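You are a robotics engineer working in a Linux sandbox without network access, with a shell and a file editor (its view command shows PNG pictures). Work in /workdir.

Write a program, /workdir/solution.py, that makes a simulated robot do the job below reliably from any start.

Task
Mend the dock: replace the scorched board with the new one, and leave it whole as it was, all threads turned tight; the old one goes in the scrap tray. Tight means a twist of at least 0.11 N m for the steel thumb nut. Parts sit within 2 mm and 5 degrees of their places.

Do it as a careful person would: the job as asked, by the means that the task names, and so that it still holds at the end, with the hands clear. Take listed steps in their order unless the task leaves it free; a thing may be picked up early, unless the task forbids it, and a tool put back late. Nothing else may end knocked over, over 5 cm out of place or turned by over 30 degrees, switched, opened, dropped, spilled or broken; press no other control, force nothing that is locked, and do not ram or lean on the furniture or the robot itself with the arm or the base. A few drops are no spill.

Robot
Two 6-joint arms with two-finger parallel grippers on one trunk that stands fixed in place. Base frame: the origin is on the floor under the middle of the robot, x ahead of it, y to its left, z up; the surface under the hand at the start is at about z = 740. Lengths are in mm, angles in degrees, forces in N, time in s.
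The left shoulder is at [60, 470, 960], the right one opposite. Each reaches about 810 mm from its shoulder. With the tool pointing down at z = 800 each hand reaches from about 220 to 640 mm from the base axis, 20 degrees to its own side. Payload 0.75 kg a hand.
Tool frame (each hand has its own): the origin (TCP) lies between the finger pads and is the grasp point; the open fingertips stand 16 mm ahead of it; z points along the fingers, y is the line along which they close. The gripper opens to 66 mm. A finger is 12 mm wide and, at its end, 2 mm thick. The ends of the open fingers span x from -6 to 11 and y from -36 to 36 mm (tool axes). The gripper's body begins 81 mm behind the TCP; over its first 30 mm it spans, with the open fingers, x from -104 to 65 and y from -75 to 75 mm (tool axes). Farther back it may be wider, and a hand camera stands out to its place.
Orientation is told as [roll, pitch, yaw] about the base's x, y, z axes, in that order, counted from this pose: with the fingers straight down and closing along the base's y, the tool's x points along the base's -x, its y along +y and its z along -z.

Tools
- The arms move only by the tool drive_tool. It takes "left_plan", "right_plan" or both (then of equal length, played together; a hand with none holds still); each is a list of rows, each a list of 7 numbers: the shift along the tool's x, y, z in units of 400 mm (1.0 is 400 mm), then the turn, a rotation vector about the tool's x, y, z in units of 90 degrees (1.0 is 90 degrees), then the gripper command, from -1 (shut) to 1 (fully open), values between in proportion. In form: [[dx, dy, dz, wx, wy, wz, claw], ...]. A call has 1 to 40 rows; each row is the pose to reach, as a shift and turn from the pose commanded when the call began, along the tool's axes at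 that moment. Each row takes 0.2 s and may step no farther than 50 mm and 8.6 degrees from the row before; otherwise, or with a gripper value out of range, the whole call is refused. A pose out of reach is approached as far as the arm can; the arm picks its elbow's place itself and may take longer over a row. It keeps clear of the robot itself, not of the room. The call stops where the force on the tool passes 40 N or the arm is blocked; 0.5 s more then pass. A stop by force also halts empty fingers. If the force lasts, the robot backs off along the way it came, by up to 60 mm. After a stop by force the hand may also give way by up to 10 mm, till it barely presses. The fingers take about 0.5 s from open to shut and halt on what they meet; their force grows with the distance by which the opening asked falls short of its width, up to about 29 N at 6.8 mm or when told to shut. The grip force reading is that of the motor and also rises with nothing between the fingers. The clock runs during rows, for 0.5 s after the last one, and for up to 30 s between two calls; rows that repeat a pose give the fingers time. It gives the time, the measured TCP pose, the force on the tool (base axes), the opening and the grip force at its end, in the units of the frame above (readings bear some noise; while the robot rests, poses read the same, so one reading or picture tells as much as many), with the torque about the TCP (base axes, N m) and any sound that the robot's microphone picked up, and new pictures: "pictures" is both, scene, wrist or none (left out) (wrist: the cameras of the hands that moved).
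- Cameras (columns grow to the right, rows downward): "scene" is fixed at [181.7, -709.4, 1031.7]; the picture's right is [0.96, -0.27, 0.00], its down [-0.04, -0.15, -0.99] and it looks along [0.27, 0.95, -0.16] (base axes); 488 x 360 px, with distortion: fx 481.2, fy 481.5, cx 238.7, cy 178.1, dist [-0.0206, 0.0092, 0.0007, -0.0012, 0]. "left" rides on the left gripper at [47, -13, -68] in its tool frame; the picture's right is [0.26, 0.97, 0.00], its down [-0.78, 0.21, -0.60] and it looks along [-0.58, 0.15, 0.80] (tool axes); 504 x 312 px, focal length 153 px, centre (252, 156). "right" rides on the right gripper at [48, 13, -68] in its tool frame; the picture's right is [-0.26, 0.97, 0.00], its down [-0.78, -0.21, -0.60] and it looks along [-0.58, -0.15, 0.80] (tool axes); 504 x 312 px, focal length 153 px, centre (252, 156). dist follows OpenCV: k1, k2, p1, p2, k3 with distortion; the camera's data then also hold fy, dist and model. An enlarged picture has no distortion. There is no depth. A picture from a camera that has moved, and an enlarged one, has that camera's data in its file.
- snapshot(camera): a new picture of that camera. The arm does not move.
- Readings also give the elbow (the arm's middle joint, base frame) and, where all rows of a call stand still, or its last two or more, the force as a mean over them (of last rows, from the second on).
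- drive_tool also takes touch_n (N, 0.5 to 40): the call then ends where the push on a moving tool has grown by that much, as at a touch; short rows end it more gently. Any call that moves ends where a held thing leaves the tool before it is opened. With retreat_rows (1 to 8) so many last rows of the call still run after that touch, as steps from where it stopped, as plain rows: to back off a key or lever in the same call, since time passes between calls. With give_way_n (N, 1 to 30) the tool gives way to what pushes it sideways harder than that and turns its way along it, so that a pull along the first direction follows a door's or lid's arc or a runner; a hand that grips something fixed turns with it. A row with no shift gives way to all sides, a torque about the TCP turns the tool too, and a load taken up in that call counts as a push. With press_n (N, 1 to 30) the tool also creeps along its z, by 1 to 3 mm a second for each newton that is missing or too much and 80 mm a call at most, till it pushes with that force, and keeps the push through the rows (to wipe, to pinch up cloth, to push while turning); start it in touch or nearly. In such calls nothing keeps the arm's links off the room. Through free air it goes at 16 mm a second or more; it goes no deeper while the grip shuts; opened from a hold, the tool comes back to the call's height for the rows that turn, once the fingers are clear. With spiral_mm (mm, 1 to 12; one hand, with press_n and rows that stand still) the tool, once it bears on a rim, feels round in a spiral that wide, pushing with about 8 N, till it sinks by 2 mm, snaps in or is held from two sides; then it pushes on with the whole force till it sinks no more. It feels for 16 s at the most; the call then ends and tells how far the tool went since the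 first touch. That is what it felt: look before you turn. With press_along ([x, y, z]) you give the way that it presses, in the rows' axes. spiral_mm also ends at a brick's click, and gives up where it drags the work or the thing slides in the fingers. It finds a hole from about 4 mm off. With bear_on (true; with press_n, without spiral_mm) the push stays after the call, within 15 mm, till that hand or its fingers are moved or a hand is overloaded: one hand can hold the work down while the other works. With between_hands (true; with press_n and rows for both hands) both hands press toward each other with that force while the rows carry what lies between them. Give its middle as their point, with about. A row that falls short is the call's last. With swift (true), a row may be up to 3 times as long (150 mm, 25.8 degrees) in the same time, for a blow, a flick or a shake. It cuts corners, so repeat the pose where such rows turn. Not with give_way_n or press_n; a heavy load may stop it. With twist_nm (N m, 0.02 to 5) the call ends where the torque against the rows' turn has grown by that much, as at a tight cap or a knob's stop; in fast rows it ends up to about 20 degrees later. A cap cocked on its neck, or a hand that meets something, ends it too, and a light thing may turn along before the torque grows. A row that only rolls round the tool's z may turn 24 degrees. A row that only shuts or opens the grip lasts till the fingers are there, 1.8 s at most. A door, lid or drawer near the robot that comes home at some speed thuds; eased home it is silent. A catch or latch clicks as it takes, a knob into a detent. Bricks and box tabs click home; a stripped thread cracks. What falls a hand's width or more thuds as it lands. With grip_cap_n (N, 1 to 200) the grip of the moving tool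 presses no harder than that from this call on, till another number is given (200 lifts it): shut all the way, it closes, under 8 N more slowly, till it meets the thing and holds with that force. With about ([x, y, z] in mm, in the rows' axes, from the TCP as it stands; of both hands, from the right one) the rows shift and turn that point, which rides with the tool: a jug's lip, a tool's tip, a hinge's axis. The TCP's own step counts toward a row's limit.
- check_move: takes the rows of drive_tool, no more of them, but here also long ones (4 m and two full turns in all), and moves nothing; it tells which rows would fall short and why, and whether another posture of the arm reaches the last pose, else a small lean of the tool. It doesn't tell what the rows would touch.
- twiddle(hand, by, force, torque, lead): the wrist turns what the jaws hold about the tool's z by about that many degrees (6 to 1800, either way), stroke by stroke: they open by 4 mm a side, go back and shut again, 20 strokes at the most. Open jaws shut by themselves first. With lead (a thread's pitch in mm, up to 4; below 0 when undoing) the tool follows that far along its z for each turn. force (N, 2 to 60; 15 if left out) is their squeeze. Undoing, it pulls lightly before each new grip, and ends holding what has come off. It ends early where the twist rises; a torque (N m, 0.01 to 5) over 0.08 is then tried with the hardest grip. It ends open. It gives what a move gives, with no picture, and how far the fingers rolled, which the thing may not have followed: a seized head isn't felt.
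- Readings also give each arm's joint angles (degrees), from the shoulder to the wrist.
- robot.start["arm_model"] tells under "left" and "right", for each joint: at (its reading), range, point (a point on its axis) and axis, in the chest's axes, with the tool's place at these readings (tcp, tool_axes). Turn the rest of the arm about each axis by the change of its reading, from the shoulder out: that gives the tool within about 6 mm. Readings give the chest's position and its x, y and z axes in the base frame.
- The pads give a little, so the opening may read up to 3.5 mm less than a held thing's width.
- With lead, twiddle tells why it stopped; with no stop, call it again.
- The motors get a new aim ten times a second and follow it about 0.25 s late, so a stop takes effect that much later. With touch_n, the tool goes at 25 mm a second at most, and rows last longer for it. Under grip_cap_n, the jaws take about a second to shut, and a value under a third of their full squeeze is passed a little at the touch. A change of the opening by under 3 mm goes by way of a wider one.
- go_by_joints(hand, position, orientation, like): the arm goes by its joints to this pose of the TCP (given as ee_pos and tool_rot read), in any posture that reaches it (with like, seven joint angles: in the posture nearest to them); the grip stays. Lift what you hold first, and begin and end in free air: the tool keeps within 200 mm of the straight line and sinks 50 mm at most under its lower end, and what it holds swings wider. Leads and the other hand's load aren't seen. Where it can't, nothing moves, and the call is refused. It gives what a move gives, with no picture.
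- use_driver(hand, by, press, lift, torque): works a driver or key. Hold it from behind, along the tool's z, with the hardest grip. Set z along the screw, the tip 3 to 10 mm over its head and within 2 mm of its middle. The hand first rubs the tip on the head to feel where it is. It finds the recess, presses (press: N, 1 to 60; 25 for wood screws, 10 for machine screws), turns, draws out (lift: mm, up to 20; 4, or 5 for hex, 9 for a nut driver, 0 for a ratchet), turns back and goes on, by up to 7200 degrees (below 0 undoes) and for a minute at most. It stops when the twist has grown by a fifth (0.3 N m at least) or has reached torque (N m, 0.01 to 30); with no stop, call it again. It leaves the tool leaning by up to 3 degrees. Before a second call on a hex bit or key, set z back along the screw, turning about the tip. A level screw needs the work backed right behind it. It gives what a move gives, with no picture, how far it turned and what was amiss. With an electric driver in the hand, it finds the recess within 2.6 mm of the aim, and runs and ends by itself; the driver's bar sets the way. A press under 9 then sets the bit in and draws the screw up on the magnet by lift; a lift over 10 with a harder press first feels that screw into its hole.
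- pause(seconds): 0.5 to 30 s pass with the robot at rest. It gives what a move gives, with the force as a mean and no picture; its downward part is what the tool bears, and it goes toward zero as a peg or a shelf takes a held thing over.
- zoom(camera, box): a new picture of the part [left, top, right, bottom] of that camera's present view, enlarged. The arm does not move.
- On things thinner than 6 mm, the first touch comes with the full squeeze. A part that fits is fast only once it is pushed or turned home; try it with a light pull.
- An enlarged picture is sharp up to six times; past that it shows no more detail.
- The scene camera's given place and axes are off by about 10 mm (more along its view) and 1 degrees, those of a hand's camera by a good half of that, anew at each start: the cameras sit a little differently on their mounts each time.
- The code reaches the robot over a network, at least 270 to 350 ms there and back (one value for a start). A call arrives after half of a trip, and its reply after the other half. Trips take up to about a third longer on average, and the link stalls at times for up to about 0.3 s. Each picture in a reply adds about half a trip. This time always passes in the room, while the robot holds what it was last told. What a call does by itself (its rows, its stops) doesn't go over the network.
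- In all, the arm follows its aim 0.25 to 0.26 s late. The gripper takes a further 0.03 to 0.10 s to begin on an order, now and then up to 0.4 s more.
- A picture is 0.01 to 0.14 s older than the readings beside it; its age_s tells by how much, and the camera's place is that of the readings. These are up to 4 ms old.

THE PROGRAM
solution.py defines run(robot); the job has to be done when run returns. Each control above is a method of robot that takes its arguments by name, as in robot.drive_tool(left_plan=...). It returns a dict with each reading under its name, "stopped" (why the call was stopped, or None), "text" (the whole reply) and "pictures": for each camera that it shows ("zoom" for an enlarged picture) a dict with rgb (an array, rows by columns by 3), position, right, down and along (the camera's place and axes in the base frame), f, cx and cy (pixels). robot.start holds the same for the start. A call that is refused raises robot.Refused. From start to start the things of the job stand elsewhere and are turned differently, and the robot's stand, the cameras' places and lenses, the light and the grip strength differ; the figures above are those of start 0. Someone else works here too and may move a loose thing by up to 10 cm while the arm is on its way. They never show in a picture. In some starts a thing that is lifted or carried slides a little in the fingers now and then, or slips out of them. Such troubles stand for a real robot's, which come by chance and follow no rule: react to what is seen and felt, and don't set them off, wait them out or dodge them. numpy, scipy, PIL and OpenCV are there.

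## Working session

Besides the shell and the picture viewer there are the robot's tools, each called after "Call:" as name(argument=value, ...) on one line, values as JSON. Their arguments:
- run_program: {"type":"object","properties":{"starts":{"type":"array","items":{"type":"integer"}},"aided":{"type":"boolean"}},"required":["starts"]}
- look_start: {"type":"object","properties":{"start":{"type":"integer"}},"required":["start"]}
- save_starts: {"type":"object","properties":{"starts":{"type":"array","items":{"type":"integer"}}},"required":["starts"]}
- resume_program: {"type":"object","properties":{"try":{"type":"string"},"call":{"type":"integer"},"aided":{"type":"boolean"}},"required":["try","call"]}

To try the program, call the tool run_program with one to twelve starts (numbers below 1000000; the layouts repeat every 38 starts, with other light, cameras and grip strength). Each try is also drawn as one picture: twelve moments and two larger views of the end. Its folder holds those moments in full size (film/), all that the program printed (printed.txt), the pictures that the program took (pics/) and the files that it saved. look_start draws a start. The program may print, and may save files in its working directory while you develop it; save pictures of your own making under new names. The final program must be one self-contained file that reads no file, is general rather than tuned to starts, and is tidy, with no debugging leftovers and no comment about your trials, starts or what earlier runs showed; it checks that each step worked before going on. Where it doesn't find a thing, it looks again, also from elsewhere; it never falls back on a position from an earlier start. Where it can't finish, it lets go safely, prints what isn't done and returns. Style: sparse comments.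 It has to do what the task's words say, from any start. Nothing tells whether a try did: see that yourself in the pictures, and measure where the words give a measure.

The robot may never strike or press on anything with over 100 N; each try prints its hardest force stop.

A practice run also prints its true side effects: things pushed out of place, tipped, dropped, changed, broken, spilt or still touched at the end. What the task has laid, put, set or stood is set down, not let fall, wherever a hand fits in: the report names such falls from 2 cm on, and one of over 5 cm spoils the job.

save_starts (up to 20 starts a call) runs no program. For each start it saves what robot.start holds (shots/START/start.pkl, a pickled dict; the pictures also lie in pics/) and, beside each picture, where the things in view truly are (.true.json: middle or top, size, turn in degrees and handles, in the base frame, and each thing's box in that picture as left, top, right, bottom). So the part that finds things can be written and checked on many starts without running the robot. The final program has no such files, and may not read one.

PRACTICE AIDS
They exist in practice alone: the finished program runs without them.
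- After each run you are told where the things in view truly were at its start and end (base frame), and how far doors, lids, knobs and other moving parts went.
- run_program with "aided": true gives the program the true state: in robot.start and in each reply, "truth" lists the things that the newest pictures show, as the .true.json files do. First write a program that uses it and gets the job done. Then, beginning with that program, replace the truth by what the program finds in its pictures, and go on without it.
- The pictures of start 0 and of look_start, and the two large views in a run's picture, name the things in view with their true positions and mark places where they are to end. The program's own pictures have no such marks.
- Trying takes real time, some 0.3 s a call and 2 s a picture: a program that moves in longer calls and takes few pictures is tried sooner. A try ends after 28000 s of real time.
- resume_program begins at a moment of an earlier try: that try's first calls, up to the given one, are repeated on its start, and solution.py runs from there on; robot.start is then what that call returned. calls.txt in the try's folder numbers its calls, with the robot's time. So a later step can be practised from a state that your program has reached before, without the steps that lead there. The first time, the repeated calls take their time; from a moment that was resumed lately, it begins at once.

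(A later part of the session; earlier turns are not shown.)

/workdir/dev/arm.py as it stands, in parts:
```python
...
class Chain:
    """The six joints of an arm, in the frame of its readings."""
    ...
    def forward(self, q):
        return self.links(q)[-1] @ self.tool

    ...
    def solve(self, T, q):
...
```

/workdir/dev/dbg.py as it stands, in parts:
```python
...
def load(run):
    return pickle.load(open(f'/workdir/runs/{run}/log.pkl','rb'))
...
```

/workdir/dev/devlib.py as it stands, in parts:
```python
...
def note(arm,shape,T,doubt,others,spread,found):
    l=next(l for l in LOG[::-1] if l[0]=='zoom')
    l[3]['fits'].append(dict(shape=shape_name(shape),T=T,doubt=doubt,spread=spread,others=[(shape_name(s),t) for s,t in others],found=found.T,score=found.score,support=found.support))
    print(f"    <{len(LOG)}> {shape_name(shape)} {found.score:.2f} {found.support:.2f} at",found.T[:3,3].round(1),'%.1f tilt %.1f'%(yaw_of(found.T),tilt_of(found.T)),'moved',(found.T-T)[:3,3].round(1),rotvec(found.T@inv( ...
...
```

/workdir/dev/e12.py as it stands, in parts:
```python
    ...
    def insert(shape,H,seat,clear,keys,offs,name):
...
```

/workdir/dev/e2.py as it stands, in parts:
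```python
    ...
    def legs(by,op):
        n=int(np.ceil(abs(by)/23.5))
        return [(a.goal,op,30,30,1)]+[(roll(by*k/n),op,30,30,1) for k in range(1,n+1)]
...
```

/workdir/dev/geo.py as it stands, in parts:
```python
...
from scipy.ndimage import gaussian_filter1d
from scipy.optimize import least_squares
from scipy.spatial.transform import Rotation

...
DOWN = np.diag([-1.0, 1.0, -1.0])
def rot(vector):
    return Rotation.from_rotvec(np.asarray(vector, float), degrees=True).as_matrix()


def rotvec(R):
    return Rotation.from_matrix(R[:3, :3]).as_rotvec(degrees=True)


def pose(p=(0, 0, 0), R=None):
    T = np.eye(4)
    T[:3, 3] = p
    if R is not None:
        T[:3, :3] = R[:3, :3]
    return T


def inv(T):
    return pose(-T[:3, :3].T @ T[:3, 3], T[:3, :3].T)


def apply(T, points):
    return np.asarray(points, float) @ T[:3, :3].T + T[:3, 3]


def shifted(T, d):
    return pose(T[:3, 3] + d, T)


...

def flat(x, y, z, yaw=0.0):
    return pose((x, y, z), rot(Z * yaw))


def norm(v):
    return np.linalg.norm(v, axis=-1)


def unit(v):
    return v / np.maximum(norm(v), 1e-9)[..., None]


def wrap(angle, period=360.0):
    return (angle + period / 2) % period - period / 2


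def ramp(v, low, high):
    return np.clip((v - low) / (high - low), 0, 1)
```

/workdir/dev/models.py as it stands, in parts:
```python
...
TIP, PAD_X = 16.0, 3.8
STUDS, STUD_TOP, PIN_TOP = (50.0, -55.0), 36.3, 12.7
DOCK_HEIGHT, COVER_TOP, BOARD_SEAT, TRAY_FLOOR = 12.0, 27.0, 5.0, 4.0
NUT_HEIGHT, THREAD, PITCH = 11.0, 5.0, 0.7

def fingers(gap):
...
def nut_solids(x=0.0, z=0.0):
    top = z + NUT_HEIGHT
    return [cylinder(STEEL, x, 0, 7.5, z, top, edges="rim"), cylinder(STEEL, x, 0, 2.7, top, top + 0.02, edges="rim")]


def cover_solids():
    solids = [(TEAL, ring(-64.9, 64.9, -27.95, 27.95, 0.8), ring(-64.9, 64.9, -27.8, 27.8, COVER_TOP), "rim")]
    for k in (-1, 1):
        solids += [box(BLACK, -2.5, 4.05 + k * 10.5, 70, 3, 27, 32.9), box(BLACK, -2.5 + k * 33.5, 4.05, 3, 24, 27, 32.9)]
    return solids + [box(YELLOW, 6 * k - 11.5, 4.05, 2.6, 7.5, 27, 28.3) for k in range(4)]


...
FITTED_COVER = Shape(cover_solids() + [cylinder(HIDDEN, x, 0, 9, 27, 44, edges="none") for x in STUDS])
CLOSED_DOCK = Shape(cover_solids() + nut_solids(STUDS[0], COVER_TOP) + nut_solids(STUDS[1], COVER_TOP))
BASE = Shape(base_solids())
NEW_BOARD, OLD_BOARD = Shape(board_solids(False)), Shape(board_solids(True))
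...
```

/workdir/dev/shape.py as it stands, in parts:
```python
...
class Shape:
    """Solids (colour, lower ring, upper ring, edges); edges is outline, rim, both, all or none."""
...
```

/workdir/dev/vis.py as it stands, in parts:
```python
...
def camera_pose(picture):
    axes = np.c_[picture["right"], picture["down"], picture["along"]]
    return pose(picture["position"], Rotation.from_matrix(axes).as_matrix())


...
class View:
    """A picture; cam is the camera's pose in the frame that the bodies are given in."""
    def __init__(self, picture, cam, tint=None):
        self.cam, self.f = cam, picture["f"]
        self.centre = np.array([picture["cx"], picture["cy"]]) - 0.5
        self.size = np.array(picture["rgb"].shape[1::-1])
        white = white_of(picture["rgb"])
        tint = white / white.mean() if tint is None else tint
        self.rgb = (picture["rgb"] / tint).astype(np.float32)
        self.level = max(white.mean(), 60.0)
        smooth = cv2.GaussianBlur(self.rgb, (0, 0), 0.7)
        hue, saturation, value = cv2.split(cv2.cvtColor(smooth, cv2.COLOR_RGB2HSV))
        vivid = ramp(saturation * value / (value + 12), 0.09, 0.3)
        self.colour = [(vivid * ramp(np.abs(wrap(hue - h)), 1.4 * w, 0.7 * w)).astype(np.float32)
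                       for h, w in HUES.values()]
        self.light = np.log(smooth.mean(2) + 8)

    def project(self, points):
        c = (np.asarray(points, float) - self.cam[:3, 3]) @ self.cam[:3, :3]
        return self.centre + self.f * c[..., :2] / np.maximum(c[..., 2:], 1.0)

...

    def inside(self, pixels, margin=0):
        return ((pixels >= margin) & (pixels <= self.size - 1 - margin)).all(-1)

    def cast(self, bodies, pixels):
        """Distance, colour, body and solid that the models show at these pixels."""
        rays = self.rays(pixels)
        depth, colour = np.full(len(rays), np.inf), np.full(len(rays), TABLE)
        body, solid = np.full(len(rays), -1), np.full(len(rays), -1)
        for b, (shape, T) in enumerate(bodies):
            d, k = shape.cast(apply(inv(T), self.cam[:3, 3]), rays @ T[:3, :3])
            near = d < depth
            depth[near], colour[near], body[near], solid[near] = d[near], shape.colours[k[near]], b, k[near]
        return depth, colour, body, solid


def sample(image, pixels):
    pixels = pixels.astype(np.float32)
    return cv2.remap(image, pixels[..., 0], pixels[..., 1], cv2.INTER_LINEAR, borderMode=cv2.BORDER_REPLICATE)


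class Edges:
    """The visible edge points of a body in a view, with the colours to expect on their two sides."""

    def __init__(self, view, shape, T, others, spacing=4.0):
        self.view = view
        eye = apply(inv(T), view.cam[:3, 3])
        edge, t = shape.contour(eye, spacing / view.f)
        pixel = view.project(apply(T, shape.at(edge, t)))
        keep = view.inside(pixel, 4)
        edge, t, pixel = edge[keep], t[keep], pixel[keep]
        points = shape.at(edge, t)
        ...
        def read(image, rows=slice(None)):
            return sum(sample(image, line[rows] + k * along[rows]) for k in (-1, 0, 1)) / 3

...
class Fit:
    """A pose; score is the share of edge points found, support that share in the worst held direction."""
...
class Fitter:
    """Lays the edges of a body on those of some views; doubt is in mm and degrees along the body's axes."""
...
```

Call:
resume_program(try="022_start3", call=458, aided=true)

```text
start 3: the program ran to its end; ended at 834 s after 40 calls; force stops 0; side effects: none; picture: runs/023_start3/film.png
truly, at the start (base frame, mm): new board middle [263.0, 157.0, 748.0], turned 141.0 degrees; dock cover middle [380.0, 145.0, 768.0], turned -90.0 degrees; steel thumb nut middle [380.0, 200.0, 784.0], turned -90.0 degrees; steel thumb nut middle [380.0, 95.0, 784.0], turned -90.0 degrees; scrap tray top [495.0, 259.0, 744.0], turned -103.0 degrees; dock base middle [380.0, 145.0, 766.0], turned -90.0 degrees; scrap tray middle [495.0, 259.0, 750.0], turned -103.0 degrees; dock leaflet middle [689.0, 88.0, 873.0], turned -98.0 degrees
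truly, at the end (base frame, mm): dock cover middle [380.0, 144.0, 768.0], turned -90.0 degrees; steel thumb nut middle [381.0, 199.0, 784.0], turned -123.0 degrees; steel thumb nut middle [352.0, 279.0, 745.0], turned -80.0 degrees; scorched board middle [497.0, 259.0, 752.0], turned -103.0 degrees; scrap tray top [495.0, 259.0, 744.0], turned -103.0 degrees; dock base middle [380.0, 144.0, 766.0], turned -90.0 degrees; scrap tray middle [495.0, 259.0, 750.0], turned -103.0 degrees; middle frame middle [490.0, -380.0, 751.0], turned -92.0 degrees; dock leaflet middle [689.0, 88.0, 873.0], turned -98.0 degrees; back shell middle [495.0, -600.0, 763.0], turned -90.0 degrees; screen unit middle [620.0, -390.0, 746.0], turned -88.0 degrees
] [-0.2 -0.1  0.1] F [ 0.4 -1.   2.7] Tz 0.04 q7 0.6 gap 21.0 0.0
  [484] 797.5 l [379.2 199.5 793.8] err [-0.  -0.2 -0.4] [-0.   0.1  0.2] F [-0.2 -0.5 -0.8] Tz -0.01 q7 0.6 gap 21.0 0.1
  [485] 799.3 l [379.7 198.7 785.2] err [ 0.5 -1.  -0. ] [-0.2 -0.1  0.1] F [ 0.8 -0.1  2.4] Tz 0.01 q7 0.6 gap 21.0 0.1
  [486] 800.8 l [379.2 199.5 785. ] err [-0.  -0.2 -0.2] [-0.1  0.   0.2] F [ 0.9 -1.3 -1.1] Tz 0.04 q7 30.1 gap 21.0 0.2
twist 0.35
  [487] 806.4 l [378.2 206.1 784.9] err [-1.   6.4 -0.3] [  0.2   0.9 -58.6] F [-4.7  5.3 10. ] Tz 0.12 q7 -29.1 gap 9.0 33.1
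     TRUE [(381.0, 200.0, 784.0, -122.0, 0), (380.0, 145.0, 766.0, -90.0, 0)]
  [488] 808.4 l [377.7 201.7 785.3] err [-1.5  2.   0.1] [ 0.   0.3 -0.9] F [-1.1  0.9 -0.1] Tz -0.01 q7 28.8 gap 21.0 0.0
     TRUE [(381.0, 200.0, 784.0, -122.0, 0), (380.0, 145.0, 766.0, -90.0, 0)]
twist 0.4
  [489] 813.1 l [378.8 210.3 784.8] err [-0.4 10.6 -0.4] [  0.6   1.1 -49.9] F [ 0.2 -0.1  3.3] Tz -0.01 q7 -20.5 gap 0.0 25.5 stopped in row 17 (left hand): the held thing left the tool; the commanded pose is now the measured one
     TRUE [(381.0, 199.0, 784.0, -122.0, 0), (381.0, 144.0, 766.0, -90.0, 0)]
  [490] 815.1 l [372.8 211.  784.6] err [-6.4 11.3 -0.6] [ 1.8  1.9 -1.3] F [-8.4  6.4 11.7] Tz -0.14 q7 28.4 gap 20.1 0.1
     TRUE [(381.0, 199.0, 784.0, -122.0, 0), (381.0, 144.0, 767.0, -90.0, 0)]
  [491] 817.5 l [375.5 210.2 815.2] err [-3.7 10.5 30. ] [1.8 1.5 0.4] F [ 0.6 -0.7 -3.8] Tz -0.04 q7 30.0 gap 21.0 0.1
  [492] 819.0 l [373.3 205.1 819.9] err [ -5.9   5.4 -15.3] [1.5 1.7 0.4] F [ 1.2  0.4 -2.3] Tz 0.03 q7 0.9 gap 21.0 0.2
  [493] 821.5 l [378.5 199.5 804.9] err [-0.7 -0.2 -0.3] [-0.  -0.   0.2] F [0.  0.  1.6] Tz 0.01 q7 0.8 gap 21.0 0.1
  [494] 823.2 l [379.3 199.  796.1] err [ 0.1 -0.7  1.9] [-0.1 -0.1  0.2] F [1.1 0.2 2.9] Tz 0.02 q7 0.9 gap 21.0 0.0
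  [495] 825.0 l [379.4 199.  785.6] err [ 0.2 -0.7  0.4] [-0.  -0.   0.1] F [0.  0.3 1.7] Tz 0.05 q7 0.9 gap 21.0 0.0
  [496] 826.4 l [380.1 199.1 785.8] err [ 0.9 -0.6  0.6] [-0.1 -0.3  0. ] F [ 0.8 -0.7 -0.1] Tz 0.03 q7 30.1 gap 21.0 0.1
twist 0.5
  [497] 831.6 l [378.4 205.7 785.6] err [-0.8  6.   0.4] [  0.4   0.8 -59.1] F [-5.7  6.7  6.6] Tz -0.05 q7 -29.3 gap 9.3 32.9
     TRUE [(381.0, 199.0, 784.0, -123.0, 0), (380.0, 144.0, 766.0, -90.0, 0)]
  [498] 833.7 l [378.2 199.3 785.6] err [-1.1 -0.4  0.4] [-0.1 -0.2 -0.9] F [ 1.2 -0.5  0.1] Tz -0.04 q7 29.3 gap 21.3 0.2
     TRUE [(381.0, 199.0, 784.0, -123.0, 0), (380.0, 144.0, 766.0, -90.0, 0)]
```

```bash
cd /workdir; head -42 runs/023_start3/printed.txt | sed 's/; the commanded pose is now the measured one//' | cut -c1-260
```

```text
  [459] 734.8 l [379.8 199.8 785. ] err [ 0.6  0.1 -0.2] [ 0.1 -0.1  0.2] F [ 2.3 -2.4  0.8] Tz 0.05 q7 30.3 gap 20.4 0.0
twist 0.06
  [460] 738.8 l [379.6 199.8 784.7] err [ 0.4  0.1 -0.5] [ -0.1  -0.1 -24.9] F [ 0.9 -1.2  5.5] Tz -0.02 q7 5.0 gap 12.6 33.2 stopped in row 10 (left hand): the torque grew by the amount asked
     TRUE [(380.0, 200.0, 784.0, -102.0, 0), (380.0, 145.0, 766.0, -90.0, 0)]
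  [461] 740.7 l [379.1 200.4 784.6] err [-0.1  0.7 -0.6] [-0.1  0.   0.6] F [0.5 0.5 0.5] Tz 0.04 q7 30.5 gap 20.7 0.1
     TRUE [(380.0, 200.0, 784.0, -102.0, 0), (380.0, 145.0, 766.0, -90.0, 0)]
twist 0.1
  [462] 742.6 l [379.5 199.6 784.6] err [ 0.3 -0.1 -0.6] [-0.2 -0.1 -1.7] F [ 1.2 -1.6  4.1] Tz -0.11 q7 28.2 gap 13.5 33.4 stopped in row 5 (left hand): the torque grew by the amount asked
     TRUE [(381.0, 200.0, 784.0, -99.0, 0), (381.0, 145.0, 766.0, -90.0, 0)]
  [463] 744.3 l [379.2 199.8 784.6] err [ 0.   0.1 -0.6] [-0.1 -0.1  0.7] F [ 0.4  0.  -0.9] Tz 0.0 q7 30.7 gap 20.7 0.1
     TRUE [(381.0, 200.0, 784.0, -98.0, 0), (381.0, 145.0, 766.0, -90.0, 0)]
twist 0.14
  [464] 748.2 l [379.  199.9 784.5] err [-0.2  0.2 -0.7] [ -0.2  -0.  -25.8] F [ 1.8 -0.5  5. ] Tz -0.07 q7 4.0 gap 12.6 32.9 stopped in row 10 (left hand): the torque grew by the amount asked
     TRUE [(381.0, 200.0, 784.0, -101.0, 0), (380.0, 145.0, 766.0, -91.0, 0)]
  [465] 750.0 l [379.  199.9 784.5] err [-0.2  0.2 -0.7] [-0.2 -0.   0.8] F [ 0.6 -0.2  0.1] Tz 0.06 q7 30.6 gap 20.7 0.0
     TRUE [(381.0, 200.0, 784.0, -101.0, 0), (380.0, 145.0, 766.0, -91.0, 0)]
twist 0.18
  [466] 755.3 l [378.5 200.8 784.5] err [-0.7  1.1 -0.7] [ -0.1   0.2 -37.1] F [ 2.3 -0.9  3.7] Tz -0.06 q7 -7.5 gap 12.6 32.5 stopped in row 13 (left hand): the torque grew by the amount asked
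     TRUE [(381.0, 200.0, 784.0, -109.0, 0), (380.0, 145.0, 766.0, -91.0, 0)]
  [467] 757.1 l [377.3 201.1 784.6] err [-1.9  1.4 -0.6] [0.1 0.4 0.4] F [-1.5  0.4  0.6] Tz -0.06 q7 30.2 gap 20.7 0.0
     TRUE [(381.0, 200.0, 784.0, -109.0, 0), (380.0, 145.0, 766.0, -91.0, 0)]
twist 0.22
  [468] 761.0 l [375.2 202.8 784.4] err [-4.   3.1 -0.8] [  0.3   1.  -27.4] F [ 0.5 -1.6  4.1] Tz 0.0 q7 2.3 gap 10.8 32.7 stopped in row 11 (left hand): the torque grew by the amount asked
     TRUE [(381.0, 200.0, 784.0, -112.0, 0), (381.0, 145.0, 766.0, -90.0, 0)]
  [469] 762.9 l [375.  203.3 784.4] err [-4.2  3.6 -0.8] [ 0.4  1.  -0. ] F [ 1.2 -1.6 -0.6] Tz -0.02 q7 29.5 gap 20.7 0.0
     TRUE [(381.0, 200.0, 784.0, -112.0, 0), (381.0, 145.0, 766.0, -90.0, 0)]
  [470] 765.3 l [372.3 205.3 815.5] err [-6.9  5.6 30.3] [1.1 1.7 0.4] F [ 0.7  0.1 -3.4] Tz -0.03 q7 29.9 gap 20.7 0.1
  [471] 766.7 l [372.9 205.4 820.3] err [ -6.3   5.7 -14.9] [1.4 1.8 0.2] F [ 1.2 -0.4 -2.5] Tz 0.02 q7 0.4 gap 20.7 0.0
  [472] 769.1 l [379.5 199.2 804.4] err [ 0.3 -0.5 -0.8] [-0.2  0.1  0.1] F [ 0.3 -0.5  1.7] Tz 0.07 q7 0.3 gap 20.7 0.1
  [473] 770.8 l [379.5 199.2 795.1] err [ 0.3 -0.5  0.9] [-0.2  0.   0. ] F [ 0.8 -0.2  1. ] Tz 0.02 q7 0.3 gap 20.7 0.0
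  [474] 772.6 l [379.  199.6 785.7] err [-0.2 -0.1  0.5] [-0.2  0.   0. ] F [-0.5  0.2  2. ] Tz 0.05 q7 0.4 gap 20.7 0.1
  [475] 774.0 l [379.  200.1 785.1] err [-0.2  0.4 -0.1] [-0.1 -0.1  0.1] F [ 1.   0.4 -0.9] Tz 0.01 q7 30.1 gap 20.7 0.0
twist 0.26
  [476] 780.1 l [378.  206.4 785. ] err [-1.2  6.7 -0.2] [  0.2   0.7 -58.1] F [-4.   4.3  5. ] Tz 0.17 q7 -28.5 gap 8.4 33.2
     TRUE [(381.0, 199.0, 784.0, -115.0, 0), (381.0, 144.0, 766.0, -90.0, 0)]
  [477] 781.9 l [377.6 201.5 785.3] err [-1.6  1.8  0.1] [-0.   0.1 -1.5] F [-1.2  0.6 -0.2] Tz -0.05 q7 28.4 gap 21.3 0.1
     TRUE [(381.0, 199.0, 784.0, -115.0, 0), (380.0, 144.0, 766.0, -90.0, 0)]
twist 0.3
  [478] 786.5 l [376.4 209.3 784.6] err [-2.8  9.6 -0.6] [  0.7   1.2 -41. ] F [ 0. -1.  4.] Tz -0.06 q7 -11.2 gap 0.0 22.9 stopped in row 14 (left hand): the held thing left the tool
     TRUE [(381.0, 199.0, 784.0, -115.0, 0), (381.0, 144.0, 766.0, -90.0, 0)]
  [479] 788.5 l [372.6 209.4 783.8] err [-6.6  9.7 -1.4] [ 1.5  1.4 -0.8] F [-6.4  4.1  8.3] Tz -0.14 q7 29.2 gap 20.4 0.0
     TRUE [(381.0, 199.0, 784.0, -115.0, 0), (381.0, 144.0, 766.0, -90.0, 0)]
```

```bash
cd /workdir/dev; cat > ../tmp/k5.py <<'EOF'
import sys; sys.path.insert(0,'/workdir/dev')
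from arm import *
import pickle,time
np.set_printoptions(precision=2,suppress=True,linewidth=200)
st=pickle.load(open('../shots/0/start.pkl','rb'))
for n in ('left','right'):
    c=Chain(st,n); print(c.limits.T); print(c.points.T); print(c.axes.T, c.axes[5]@c.tool[:3,2])
c=Chain(st,'left')
for r in (200,250,300,400,500,570,585,595,600,603):
    t=time.time(); print(r,c.solve(pose((60+r*.7071,470-r*.7071,790),DOWN),c.home),time.time()-t)
a=c.solve(pose((280,330,830),DOWN),c.home)
for lean in (0,30):
  b=c.solve(pose((480,60,830),rot(-45*Z)@rot(-lean*Y)@DOWN),c.home)
  print(np.array([c.forward(a+(b-a)*s)[:3,3] for s in np.linspace(0,1,9)]).T)
print(np.array([pickle.load(open(f'../shots/{s}/start.pkl','rb'))['left_ee_pos']+pickle.load(open(f'../shots/{s}/start.pkl','rb'))['right_ee_pos'] for s in range(0,38,3)]))
EOF
python3 ../tmp/k5.py; grep -h "reach" ../runs/*/printed.txt | cut -c1-400 | head
```

```text
[[-175. -104.    2. -175. -105. -175.]
 [ 175.   70.  178.  175.  126.  175.]]
[[  60.    60.   150.2  321.1  406.6  405.2]
 [ 470.   470.   419.9  325.   277.6  278.5]
 [ 912.   960.  1247.9 1205.9 1184.9 1080.2]]
[[ 0.    0.49  0.49 -0.85  0.49  0.01]
 [ 0.    0.87  0.87  0.47  0.87 -0.01]
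 [-1.    0.    0.    0.21  0.    1.  ]] -0.9999997083614885
[[-175. -104.    2. -175. -105. -175.]
 [ 175.   70.  178.  175.  126.  175.]]
[[  60.    60.   183.6  324.4  394.7  393.4]
 [-470.  -470.  -347.2 -207.4 -137.5 -138.8]
 [ 912.   960.  1211.4 1185.7 1172.8 1068.1]]
[[ 0.   -0.7  -0.7   0.7  -0.7  -0.01]
 [ 0.    0.71  0.71  0.7   0.71 -0.01]
 [ 1.    0.    0.   -0.13  0.   -1.  ]] 0.9999996621327016
200 [ 44.98   1.39 152.25   0.07  26.4   44.87] 0.0016345977783203125
250 [ 44.98   7.76 142.12   0.06  30.14  44.88] 0.0017807483673095703
300 [ 44.99  13.93 131.55   0.05  34.56  44.89] 0.0014281272888183594
400 [ 44.99  26.61 108.3    0.04  45.11  44.91] 0.0010142326354980469
500 [44.99 41.53 79.67  0.03 58.83 44.92] 0.0009598731994628906
570 [44.99 56.42 50.35  0.03 73.26 44.93] 0.0011806488037109375
585 [44.99 61.26 40.73  0.03 78.04 44.94] 0.0013458728790283203
595 [44.99 65.6  32.05  0.03 82.37 44.94] 0.0013377666473388672
600 [44.99 68.66 25.92  0.03 85.44 44.94] 0.0015208721160888672
603 [44.99 71.36 20.49  0.03 88.18 44.94] 0.0015904903411865234
[[280.   324.53 364.24 398.63 427.27 449.86 466.2  476.23 480.  ]
 [330.   291.91 253.55 215.66 179.02 144.38 112.52  84.16  60.  ]
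 [830.   838.68 844.64 847.94 848.69 847.04 843.2  837.43 830.  ]]
[[280.   314.02 345.8  375.14 401.87 425.83 446.9  464.98 480.  ]
 [330.   298.82 266.39 232.95 198.76 164.09 129.21  94.42  60.  ]
 [830.   832.01 833.37 834.09 834.24 833.84 832.96 831.66 830.  ]]
[[ 403.9  279.4  985.4  392.2 -139.9  973.1]
 [ 301.   326.1 1036.8  287.6    5.3  976.8]
 [ 376.7  179.9  995.6  341.7  -86.1 1003.5]
 [ 330.9  121.5 1002.4  307.9 -173.8 1071.6]
 [ 407.9  260.5  985.6  286.5  -33.2 1072.1]
 [ 315.2  159.8 1035.2  326.8 -132.4 1009.3]
 [ 424.7  350.4 1061.2  344.4  -76.9 1028.2]
 [ 375.4  321.5 1053.6  279.9  -67.2 1073.4]
 [ 341.4  480.7  985.6  286.8   18.3  951. ]
 [ 367.   407.5 1008.4  287.7    8.1  990.3]
 [ 378.7  339.1 1007.3  343.6  -78.7 1030.9]
 [ 346.3  334.2 1043.3  287.7    3.8 1000.8]
 [ 345.1  235.9 1061.3  283.2  -48.5  952.4]]
right hand out of reach, approached as far as the arm can: row 5 (row 5: the arm is stretched; short by 19.0 mm and 0.0 degrees)
{'stopped': None, 'text': 'every row is in reach', 'every row is in reach': '', 'pictures': {}}
{'stopped': None, 'text': 'left hand would fall short: row 1 (row 1: joint 2 at its end (1 is at the shoulder); short by 300.0 mm and 0.0 degrees; no clear posture reaches the last pose from here)', 'left hand would fall short': 'row 1 (row 1: joint 2 at its end (1 is at the shoulder); short by 300.0 mm and 0.0 degrees; no clear posture reaches the last pose from here)', 'pictures': {}}
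{'stopped': None, 'text': 'every row is in reach', 'every row is in reach': '', 'pictures': {}}
{'stopped': None, 'text': 'left hand would fall short: row 1 (row 1: joint 2 at its end (1 is at the shoulder); short by 300.0 mm and 0.0 degrees; no clear posture reaches the last pose from here)', 'left hand would fall short': 'row 1 (row 1: joint 2 at its end (1 is at the shoulder); short by 300.0 mm and 0.0 degrees; no clear posture reaches the last pose from here)', 'pictures': {}}
    raise Failure("a pose is out of reach")
<run_path>.Failure: a pose is out of reach
    raise Failure("a pose is out of reach")
<run_path>.Failure: a pose is out of reach
```

```bash
cd /workdir/dev; cp arm.py ../tmp/arm_v2.py; cp devlib.py ../tmp/devlib_v2.py; cat > arm.py <<'EOF'
from models import *  #DEV
# ---------------------------------------------------------------- one arm and its camera

LOG = []  #DEV
LINK, WRIST, REACH = 302.9, 200.0, 586.0


class Failure(Exception):
    """A step did not work."""


class Chain:
    """The six joints of an arm, in the frame of its readings."""

    def __init__(self, start, name):
        model, used = start["arm_model"][name], [0, 1, 3, 4, 5, 6]
        self.home = np.array(model["at"])[used]
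        self.points = np.array(model["point"])[used] + start["chest position"]
        self.axes = unit(np.array(model["axis"])[used])
        self.tool = pose(np.add(model["tcp"], start["chest position"]),
                         Rotation.from_matrix(np.transpose(model["tool_axes"])).as_matrix())

    def links(self, q):
        T = [np.eye(4)]
        for R, point in zip(rot(self.axes * (q - self.home)[:, None]), self.points):
            T.append(T[-1] @ pose(point - R @ point, R))
        return T

    def forward(self, q):
        return self.links(q)[-1] @ self.tool

    def jacobian(self, q, point):
        links = self.links(q)
        axes = np.array([L[:3, :3] @ a for L, a in zip(links, self.axes)])
        levers = point - np.array([apply(L, p) for L, p in zip(links, self.points)])
        return np.vstack([np.radians(np.cross(axes, levers)).T, axes.T])

    def solve(self, T, q):
        for _ in range(60):
            here = self.forward(q)
            miss = np.r_[T[:3, 3] - here[:3, 3], rotvec(T @ inv(here))]
            if np.abs(miss).max() < 1e-3 and q[2] > 15 and q[4] > 5:
                return np.r_[q[:5], np.clip(wrap(q[5]), -173, 173)]
            step = np.linalg.lstsq(self.jacobian(q, here[:3, 3]), miss, rcond=None)[0]
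            q = q + step / max(1.0, np.abs(step).max() / 20)
        raise Failure("a pose is out of reach")


class Arm:
    """Poses are the readings, corrected by what the hand's camera has seen of level things."""

    def __init__(self, robot, name):
        self.robot, self.name, self.reply = robot, name, robot.start
        self.side = 1 if name == "left" else -1
        self.chain = Chain(robot.start, name)
        self.shoulder = self.chain.points[1]
        self.frame, self.skew = np.eye(4), np.eye(3)
        self.goal, self.opening = self.reading, 66.0
        self.command, self.wanted, self.way, self.lag = self.joints, self.joints, np.zeros(6), np.zeros(6)
        self.adrift, self.ready = True, False
        picture = robot.start["pictures"][name]
        self.mount = inv(self.reading) @ camera_pose(picture)
        self.lens, self.tint = View(picture, self.mount), None
        self.load, self.held = None, None

    def get(self, key):
        return np.array(self.reply[f"{self.name}_{key}"], float)

    @property
    def reading(self):
        R = Rotation.from_euler("xyz", self.get("tool_rot"), degrees=True).as_matrix()
        return pose(self.get("ee_pos"), R @ DOWN)

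    @property
    def joints(self):
        return self.chain.solve(self.reading, np.delete(self.get("joint angles"), 2))

    @property
    def T(self):
        return self.as_true(self.reading)

    @property
    def gap(self):
        return float(self.get("finger_gap"))

    def as_true(self, T):
        return pose(apply(self.frame, T[:3, 3]), self.skew @ T[:3, :3])

    def as_read(self, T):
        return pose(apply(inv(self.frame), T[:3, 3]), self.skew.T @ T[:3, :3])

    def adopt(self, frame, skew):
        goal = self.as_read(self.goal)
        self.frame, self.skew = frame, skew
        self.goal = self.as_true(goal)

    def correct(self, T):
        """Take T as the hand's true pose now."""
        self.adopt(shifted(self.frame, (T - self.T)[:3, 3]), T[:3, :3] @ self.reading[:3, :3].T)

    def bearing(self, T):
        return np.degrees(np.arctan2(T[..., 1, 3] - self.shoulder[1], T[..., 0, 3] - self.shoulder[0]))

    def strain(self, T, slack=0.0):
        """How awkward these poses are for the arm; infinite where it cannot take them."""
        along = T[..., :3, 2]
        wrist = T[..., :3, 3] - WRIST * along - apply(self.frame, self.shoulder)
        reach, across = norm(wrist), unit(np.cross(Z, wrist))
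        bend = np.sqrt(np.maximum(LINK ** 2 - reach ** 2 / 4, 0))[..., None]
        hinge = np.cross(unit(wrist / 2 + bend * np.cross(across, unit(wrist))), along)
        roll = np.degrees(np.arccos(np.clip((unit(hinge) * T[..., :3, 1]).sum(-1), -1, 1)))
        able = (reach < REACH + slack) & (reach > 200) & ((hinge * across).sum(-1) > 0.3) & (roll < 167 + slack)
        return np.where(able, ramp(reach, 520, REACH) ** 2 + reach / 1000 + roll / 400, np.inf)

    def call(self, control, **arguments):
        try:
            self.reply = getattr(self.robot, control)(**arguments)
        except self.robot.Refused as refusal:
            self.start_afresh()
            raise Failure(f"a move of the {self.name} arm was refused ({refusal})")
        log_call(self, control, arguments)  #DEV

    def start_afresh(self):
        self.goal, self.wanted, self.way, self.lag = self.T, self.joints, np.zeros(6), np.zeros(6)
        self.command, self.adrift = self.wanted + self.lead(self.wanted), True

    def anchor(self):
        """Make the commanded pose known, by an absolute move to where the hand is."""
        self.start_afresh()
        T = self.chain.forward(self.command)
        angles = Rotation.from_matrix(T[:3, :3] @ DOWN).as_euler("xyz", degrees=True)
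        self.call("go_by_joints", hand=self.name, position=T[:3, 3].tolist(), orientation=angles.tolist(),
                  like=np.insert(self.command, 2, 0).tolist())
        self.adrift = False

    def lead(self, q):
        """How far the joints' commands must run ahead to make up for weight and friction."""
        load = norm((apply(self.chain.forward(q), -WRIST * Z) - self.shoulder)[:2]) / 500
        return self.lag + (0, -1.22 * load, 0, 0, -0.3, 0) + self.way * (0.12, 0.82 * load, 0, 0, 0, 0.3)

    def play(self, legs, **options):
        """Go through legs (joints, opening or None, rows at least); True if the twist asked for ended them."""
        path = []
        for end, opening, least in legs:
            self.opening = self.opening if opening is None else opening
            change = end - self.wanted
            n = int(np.ceil(max(least, np.abs(change[[0, 3, 4, 5]]).sum() / 23, np.abs(change[:5]).max() / 5)))
            for k in range(1, n + 1):
                self.way = np.clip(self.way + change / n / (0.4, 0.25, 1, 1, 1, 1), -1, 1)
                q = self.wanted + change * k / n
                path.append((q + self.lead(q), self.opening))
            self.wanted = end
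        for k in range(0, len(path), 40):
            part, origin = path[k:k + 40], inv(self.chain.forward(self.command))
            steps = [(origin @ self.chain.forward(q), opening) for q, opening in part]
            rows = [[float(v) for v in (*d[:3, 3] / 400, *rotvec(d) / 90, np.clip(opening / 33 - 1, -1, 1))]
                    for d, opening in steps]
            self.command = part[-1][0]
            self.call("drive_tool", **{f"{self.name}_plan": rows}, swift=True, **options)
            if self.reply["stopped"] or "out of reach" in self.reply["text"]:
                self.start_afresh()
                if "twist_nm" in options and "torque" in str(self.reply["stopped"]):
                    return True
                raise Failure(f"the {self.name} arm fell short ({self.reply['stopped']})")
        return False

    def follow(self, legs, opening=None):
        """Go through legs (pose, mm a row)."""
        q, here, plan = self.wanted, self.goal, []
        for T, step in legs:
            q = self.chain.solve(self.as_read(T), q)
            plan.append((q, opening, max(1.0, norm(T[:3, 3] - here[:3, 3]) / step)))
            here = T
        self.goal = here
        self.play(plan)

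    def move(self, T, step=30.0, opening=None):
        self.follow([(T, step)], opening)

    def grip(self, opening, **options):
        self.play([(self.wanted, opening, 2)], **options)

    def roll(self, T, legs, **options):
        """Turn the last joint alone, through legs (degrees anticlockwise from T, opening, rows at least)."""
        q = self.chain.solve(self.as_read(T), self.wanted)
        self.goal, self.way[1] = T @ flat(0, 0, 0, -legs[-1][0]), 0.0
        return self.play([(q + (0, 0, 0, 0, 0, self.side * angle), *rest) for angle, *rest in legs], **options)

    def error(self, points=TIP * Z):
        return apply(self.goal, points) - apply(self.T, points)

    def trim(self, sideways=0.5, height=0.5):
        """Make up for part of the present error with the waist, the shoulder and the wrist."""
        used = [0, 1, 4, 5]
        J = self.chain.jacobian(self.wanted, apply(self.reading, TIP * Z))[np.ix_([0, 1, 2, 5], used)]
        miss = np.r_[self.error(), rotvec(self.goal @ inv(self.T))[2]] * (sideways, sideways, height, sideways)
        self.lag[used] = np.clip(self.lag[used] + np.linalg.solve(J, miss), -2.5, 2.5)

    def settle(self, within, points=TIP * Z, tries=10):
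        """Nudge the hand sideways till these points of it are that near to their goal."""
        for _ in range(tries):
            if norm(self.error(points)[..., :2]).max() < within:
                return
            self.trim(min(0.5, 0.8 / norm(self.error()[:2])), 0.0)
            self.way[1] = -0.1
            self.play([(self.wanted, None, 1)])
        if norm(self.error(points)[..., :2]).max() > within + 2:
            raise Failure(f"something holds the {self.name} hand off its place")

    def lower(self, T, heights):
        """Go down through these heights over T till something bears the hand; its height then."""
        free = self.error()[2]
        for height in heights:
            self.move(shifted(T, height * Z), 1.0)
            if self.get("contact_force")[2] > 5 and self.error()[2] < min(free, 0) - 1 or self.error()[2] < -3.5:
                break
        return (self.T - T)[2, 3]

    def ease(self):
        """Stop pressing down."""
        self.goal = shifted(self.goal, -self.error()[2] * Z)
        self.wanted, self.way[1] = self.chain.solve(self.as_read(self.goal), self.wanted), 0.0

    def bodies(self, T, opening=None):
        hand = [(fingers(opening or self.gap), T)]
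        return hand + [(self.load.shape, T @ self.held)] if self.load else hand

    def vantage(self, points, near, opening=None):
        """The pose, level with the one given, from which the camera best sees these points."""
        steps = np.arange(-200, 201, 20)
        shifts = np.array([(x, y, 0) for x in steps for y in steps], float)
        shifts = shifts[np.isfinite(self.strain(np.array([shifted(near, d) for d in shifts]), 8))]
        if not len(shifts):
            raise Failure(f"the {self.name} hand cannot get near enough to look")
        self.lens.cam = near @ self.mount
        pixels = self.lens.project(points - shifts[:, None]).reshape(-1, 2)
        shown = self.lens.inside(pixels, 4)
        shown[shown] = np.isinf(self.lens.cast(self.bodies(near, opening), pixels[shown])[0])
        return shifted(near, shifts[np.argmax(shown.reshape(len(shifts), -1).mean(1) - norm(shifts) / 400)])

    def shoot(self, points=None, margin=8.0):
        """A picture of these points, enlarged as far as they allow."""
        self.lens.cam = self.T @ self.mount
        size = self.lens.size.astype(float)
        low, high = np.zeros(2), size
        if points is not None:
            pixels = self.lens.project(points)
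            low, high = np.clip(pixels.min(0) - margin, 0, size), np.clip(pixels.max(0) + margin, 0, size)
        half = size / 2 * np.clip(((high - low) / size).max(), 1 / 6, 1)
        middle = np.clip((low + high) / 2, half, size - half)
        reply = self.robot.zoom(camera=self.name, box=[float(v) for v in (*(middle - half), *(middle + half))])
        log_zoom(self, reply)  #DEV
        return View(reply["pictures"]["zoom"], self.lens.cam, self.tint)

    def see(self, shape, T, doubt, others=(), view=None, spread=None):
        """Fit a body that should lie near T."""
        if view is None:
            scale = self.lens.f / norm(apply(T, shape.middle) - (self.T @ self.mount)[:3, 3])
            view = self.shoot(apply(T, shape.points), 3 + 1.3 * scale * doubt[0])
        hand = [(s, P) for s, P in self.bodies(self.T) if s is not shape or norm((P - T)[:3, 3]) > 1]
        found = Fitter([view], [shape], T, [*hand, *others], doubt).best(spread)
        note(self, shape, T, doubt, [*hand[1:], *others], spread, found)  #DEV
        return found

    def calibrate(self):
        """Find how the camera sits on the hand, from the outline of the fingers at two openings."""
        views, shapes = [], []
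        for opening in (34, 62):
            self.grip(opening)
            views.append(self.shoot(apply(self.T, [(4, -38, 30), (4, 38, 30), (-5, 0, -15)]), 14))
            views[-1].cam = self.mount
            shapes.append(fingers(self.gap))
        best = Fit(np.eye(4))
        for start in np.vstack([np.zeros(3), 6 * np.eye(3), -6 * np.eye(3)]):
            found = Fitter(views, shapes, pose(start), (), (7, 7, 7, 0.5, 0.5, 0.5), self.mount[:3, 3]).best()
            best = max(best, found, key=lambda f: f.merit)
            if best.merit > 0.85:
                break
        print("    mount", best.score, best.support, best.T[:3, 3], rotvec(best.T))  #DEV
        if best.merit > 0.6:
            self.mount, self.tint = inv(best.T) @ self.mount, views[-1].tint
        return best.merit > 0.85
EOF
python3 - <<'EOF'
import re
s=open('vis.py').read()
s=s.replace("""        tint = white / white.mean() if tint is None else tint
        self.rgb = (picture["rgb"] / tint).astype(np.float32)
""","""        self.tint = white / white.mean() if tint is None else tint
        self.rgb = (picture["rgb"] / self.tint).astype(np.float32)
""")
s=s.replace("""    def inside(self""","""    def on_plane(self, pixels, z):
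        rays = self.rays(pixels)
        return self.cam[:3, 3] + rays * (z - self.cam[2, 3]) / np.minimum(rays[..., 2:], -0.05)

    def inside(self""")
s=s.replace("""        return depth, colour, body, solid

""","""        return depth, colour, body, solid

    def patches(self, colour, z):
        \"\"\"Middle, length, width and direction of each patch of a colour, taken to lie at this height.\"\"\"
        mask = cv2.morphologyEx((self.colour[colour] > 0.4).astype(np.uint8), cv2.MORPH_CLOSE, np.ones((5, 5)))
        for outline in cv2.findContours(mask, cv2.RETR_EXTERNAL, cv2.CHAIN_APPROX_NONE)[0]:
            if cv2.contourArea(outline) > 40:
                middle, size, yaw = cv2.minAreaRect(self.on_plane(outline[:, 0], z)[:, :2].astype(np.float32))
                yield np.array(middle), max(size), min(size), yaw + 90 * (size[1] > size[0])

    def plain_areas(self):
        \"\"\"A number for each connected area that is light and has neither colour nor edges; 0 elsewhere.\"\"\"
        light = cv2.GaussianBlur(self.light, (0, 0), 1.0)
        plain = (np.hypot(*np.gradient(light)) < 0.025) & (np.max(self.colour, axis=0) < 0.4)
        plain &= light > np.log(0.3 * self.level + 8)
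        return cv2.connectedComponents(cv2.erode(plain.astype(np.uint8), np.ones((3, 3))), connectivity=4)[1]

""")
open('vis.py','w').write(s)
s=open('geo.py').read()
s=s.replace("from scipy.optimize import least_squares\n","")
s=s.replace("""def flat(x, y, z, yaw=0.0):
    return pose((x, y, z), rot(Z * yaw))
""","""def flat(x, y, z, yaw=0.0):
    x, y, z, yaw = np.broadcast_arrays(x, y, z, np.radians(yaw))
    c, s, nil = np.cos(yaw), np.sin(yaw), 0 * yaw
    rows = [c, -s, nil, x, s, c, nil, y, nil, nil, nil + 1, z, nil, nil, nil, nil + 1]
    return np.stack(rows, axis=-1).reshape(*yaw.shape, 4, 4)
""")
open('geo.py','w').write(s)
s=open('models.py').read()
s=s.replace("NUT_HEIGHT, THREAD, PITCH = 11.0, 5.0, 0.7","NUT_HEIGHT, THREAD, PITCH = 11.0, 4.8, 0.8")
s=s.replace("CLOSED_DOCK = Shape(cover_solids() + nut_solids(STUDS[0], COVER_TOP) + nut_solids(STUDS[1], COVER_TOP))\n","")
open('models.py','w').write(s)
EOF
grep -n "stopped" ../runs/021_start3/printed.txt | head -3; python3 - <<'EOF'
import pickle
L=pickle.load(open('/workdir/runs/021_start3/log.pkl','rb'))
print([l[3]['stopped'] for l in L if l[0]=='drive_tool' and l[3]['stopped']])
EOF
```

```text
31:  [450] 717.4 l [380.3 200.9 785.1] err [ 1.1  1.2 -0.6] [ -1.   -0.1 103.7] F [ 2.1 -0.4  1.4] Tz -0.05 q7 -64.4 gap 13.5 5.9 stopped in row 15 (left hand): the torque grew by the amount asked; the commanded pose is now the measured one
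54:stopped in row 15 (left hand): the torque grew by the amount asked; the commanded pose is now the measured one
['stopped in row 15 (left hand): the torque grew by the amount asked; the commanded pose is now the measured one']
```

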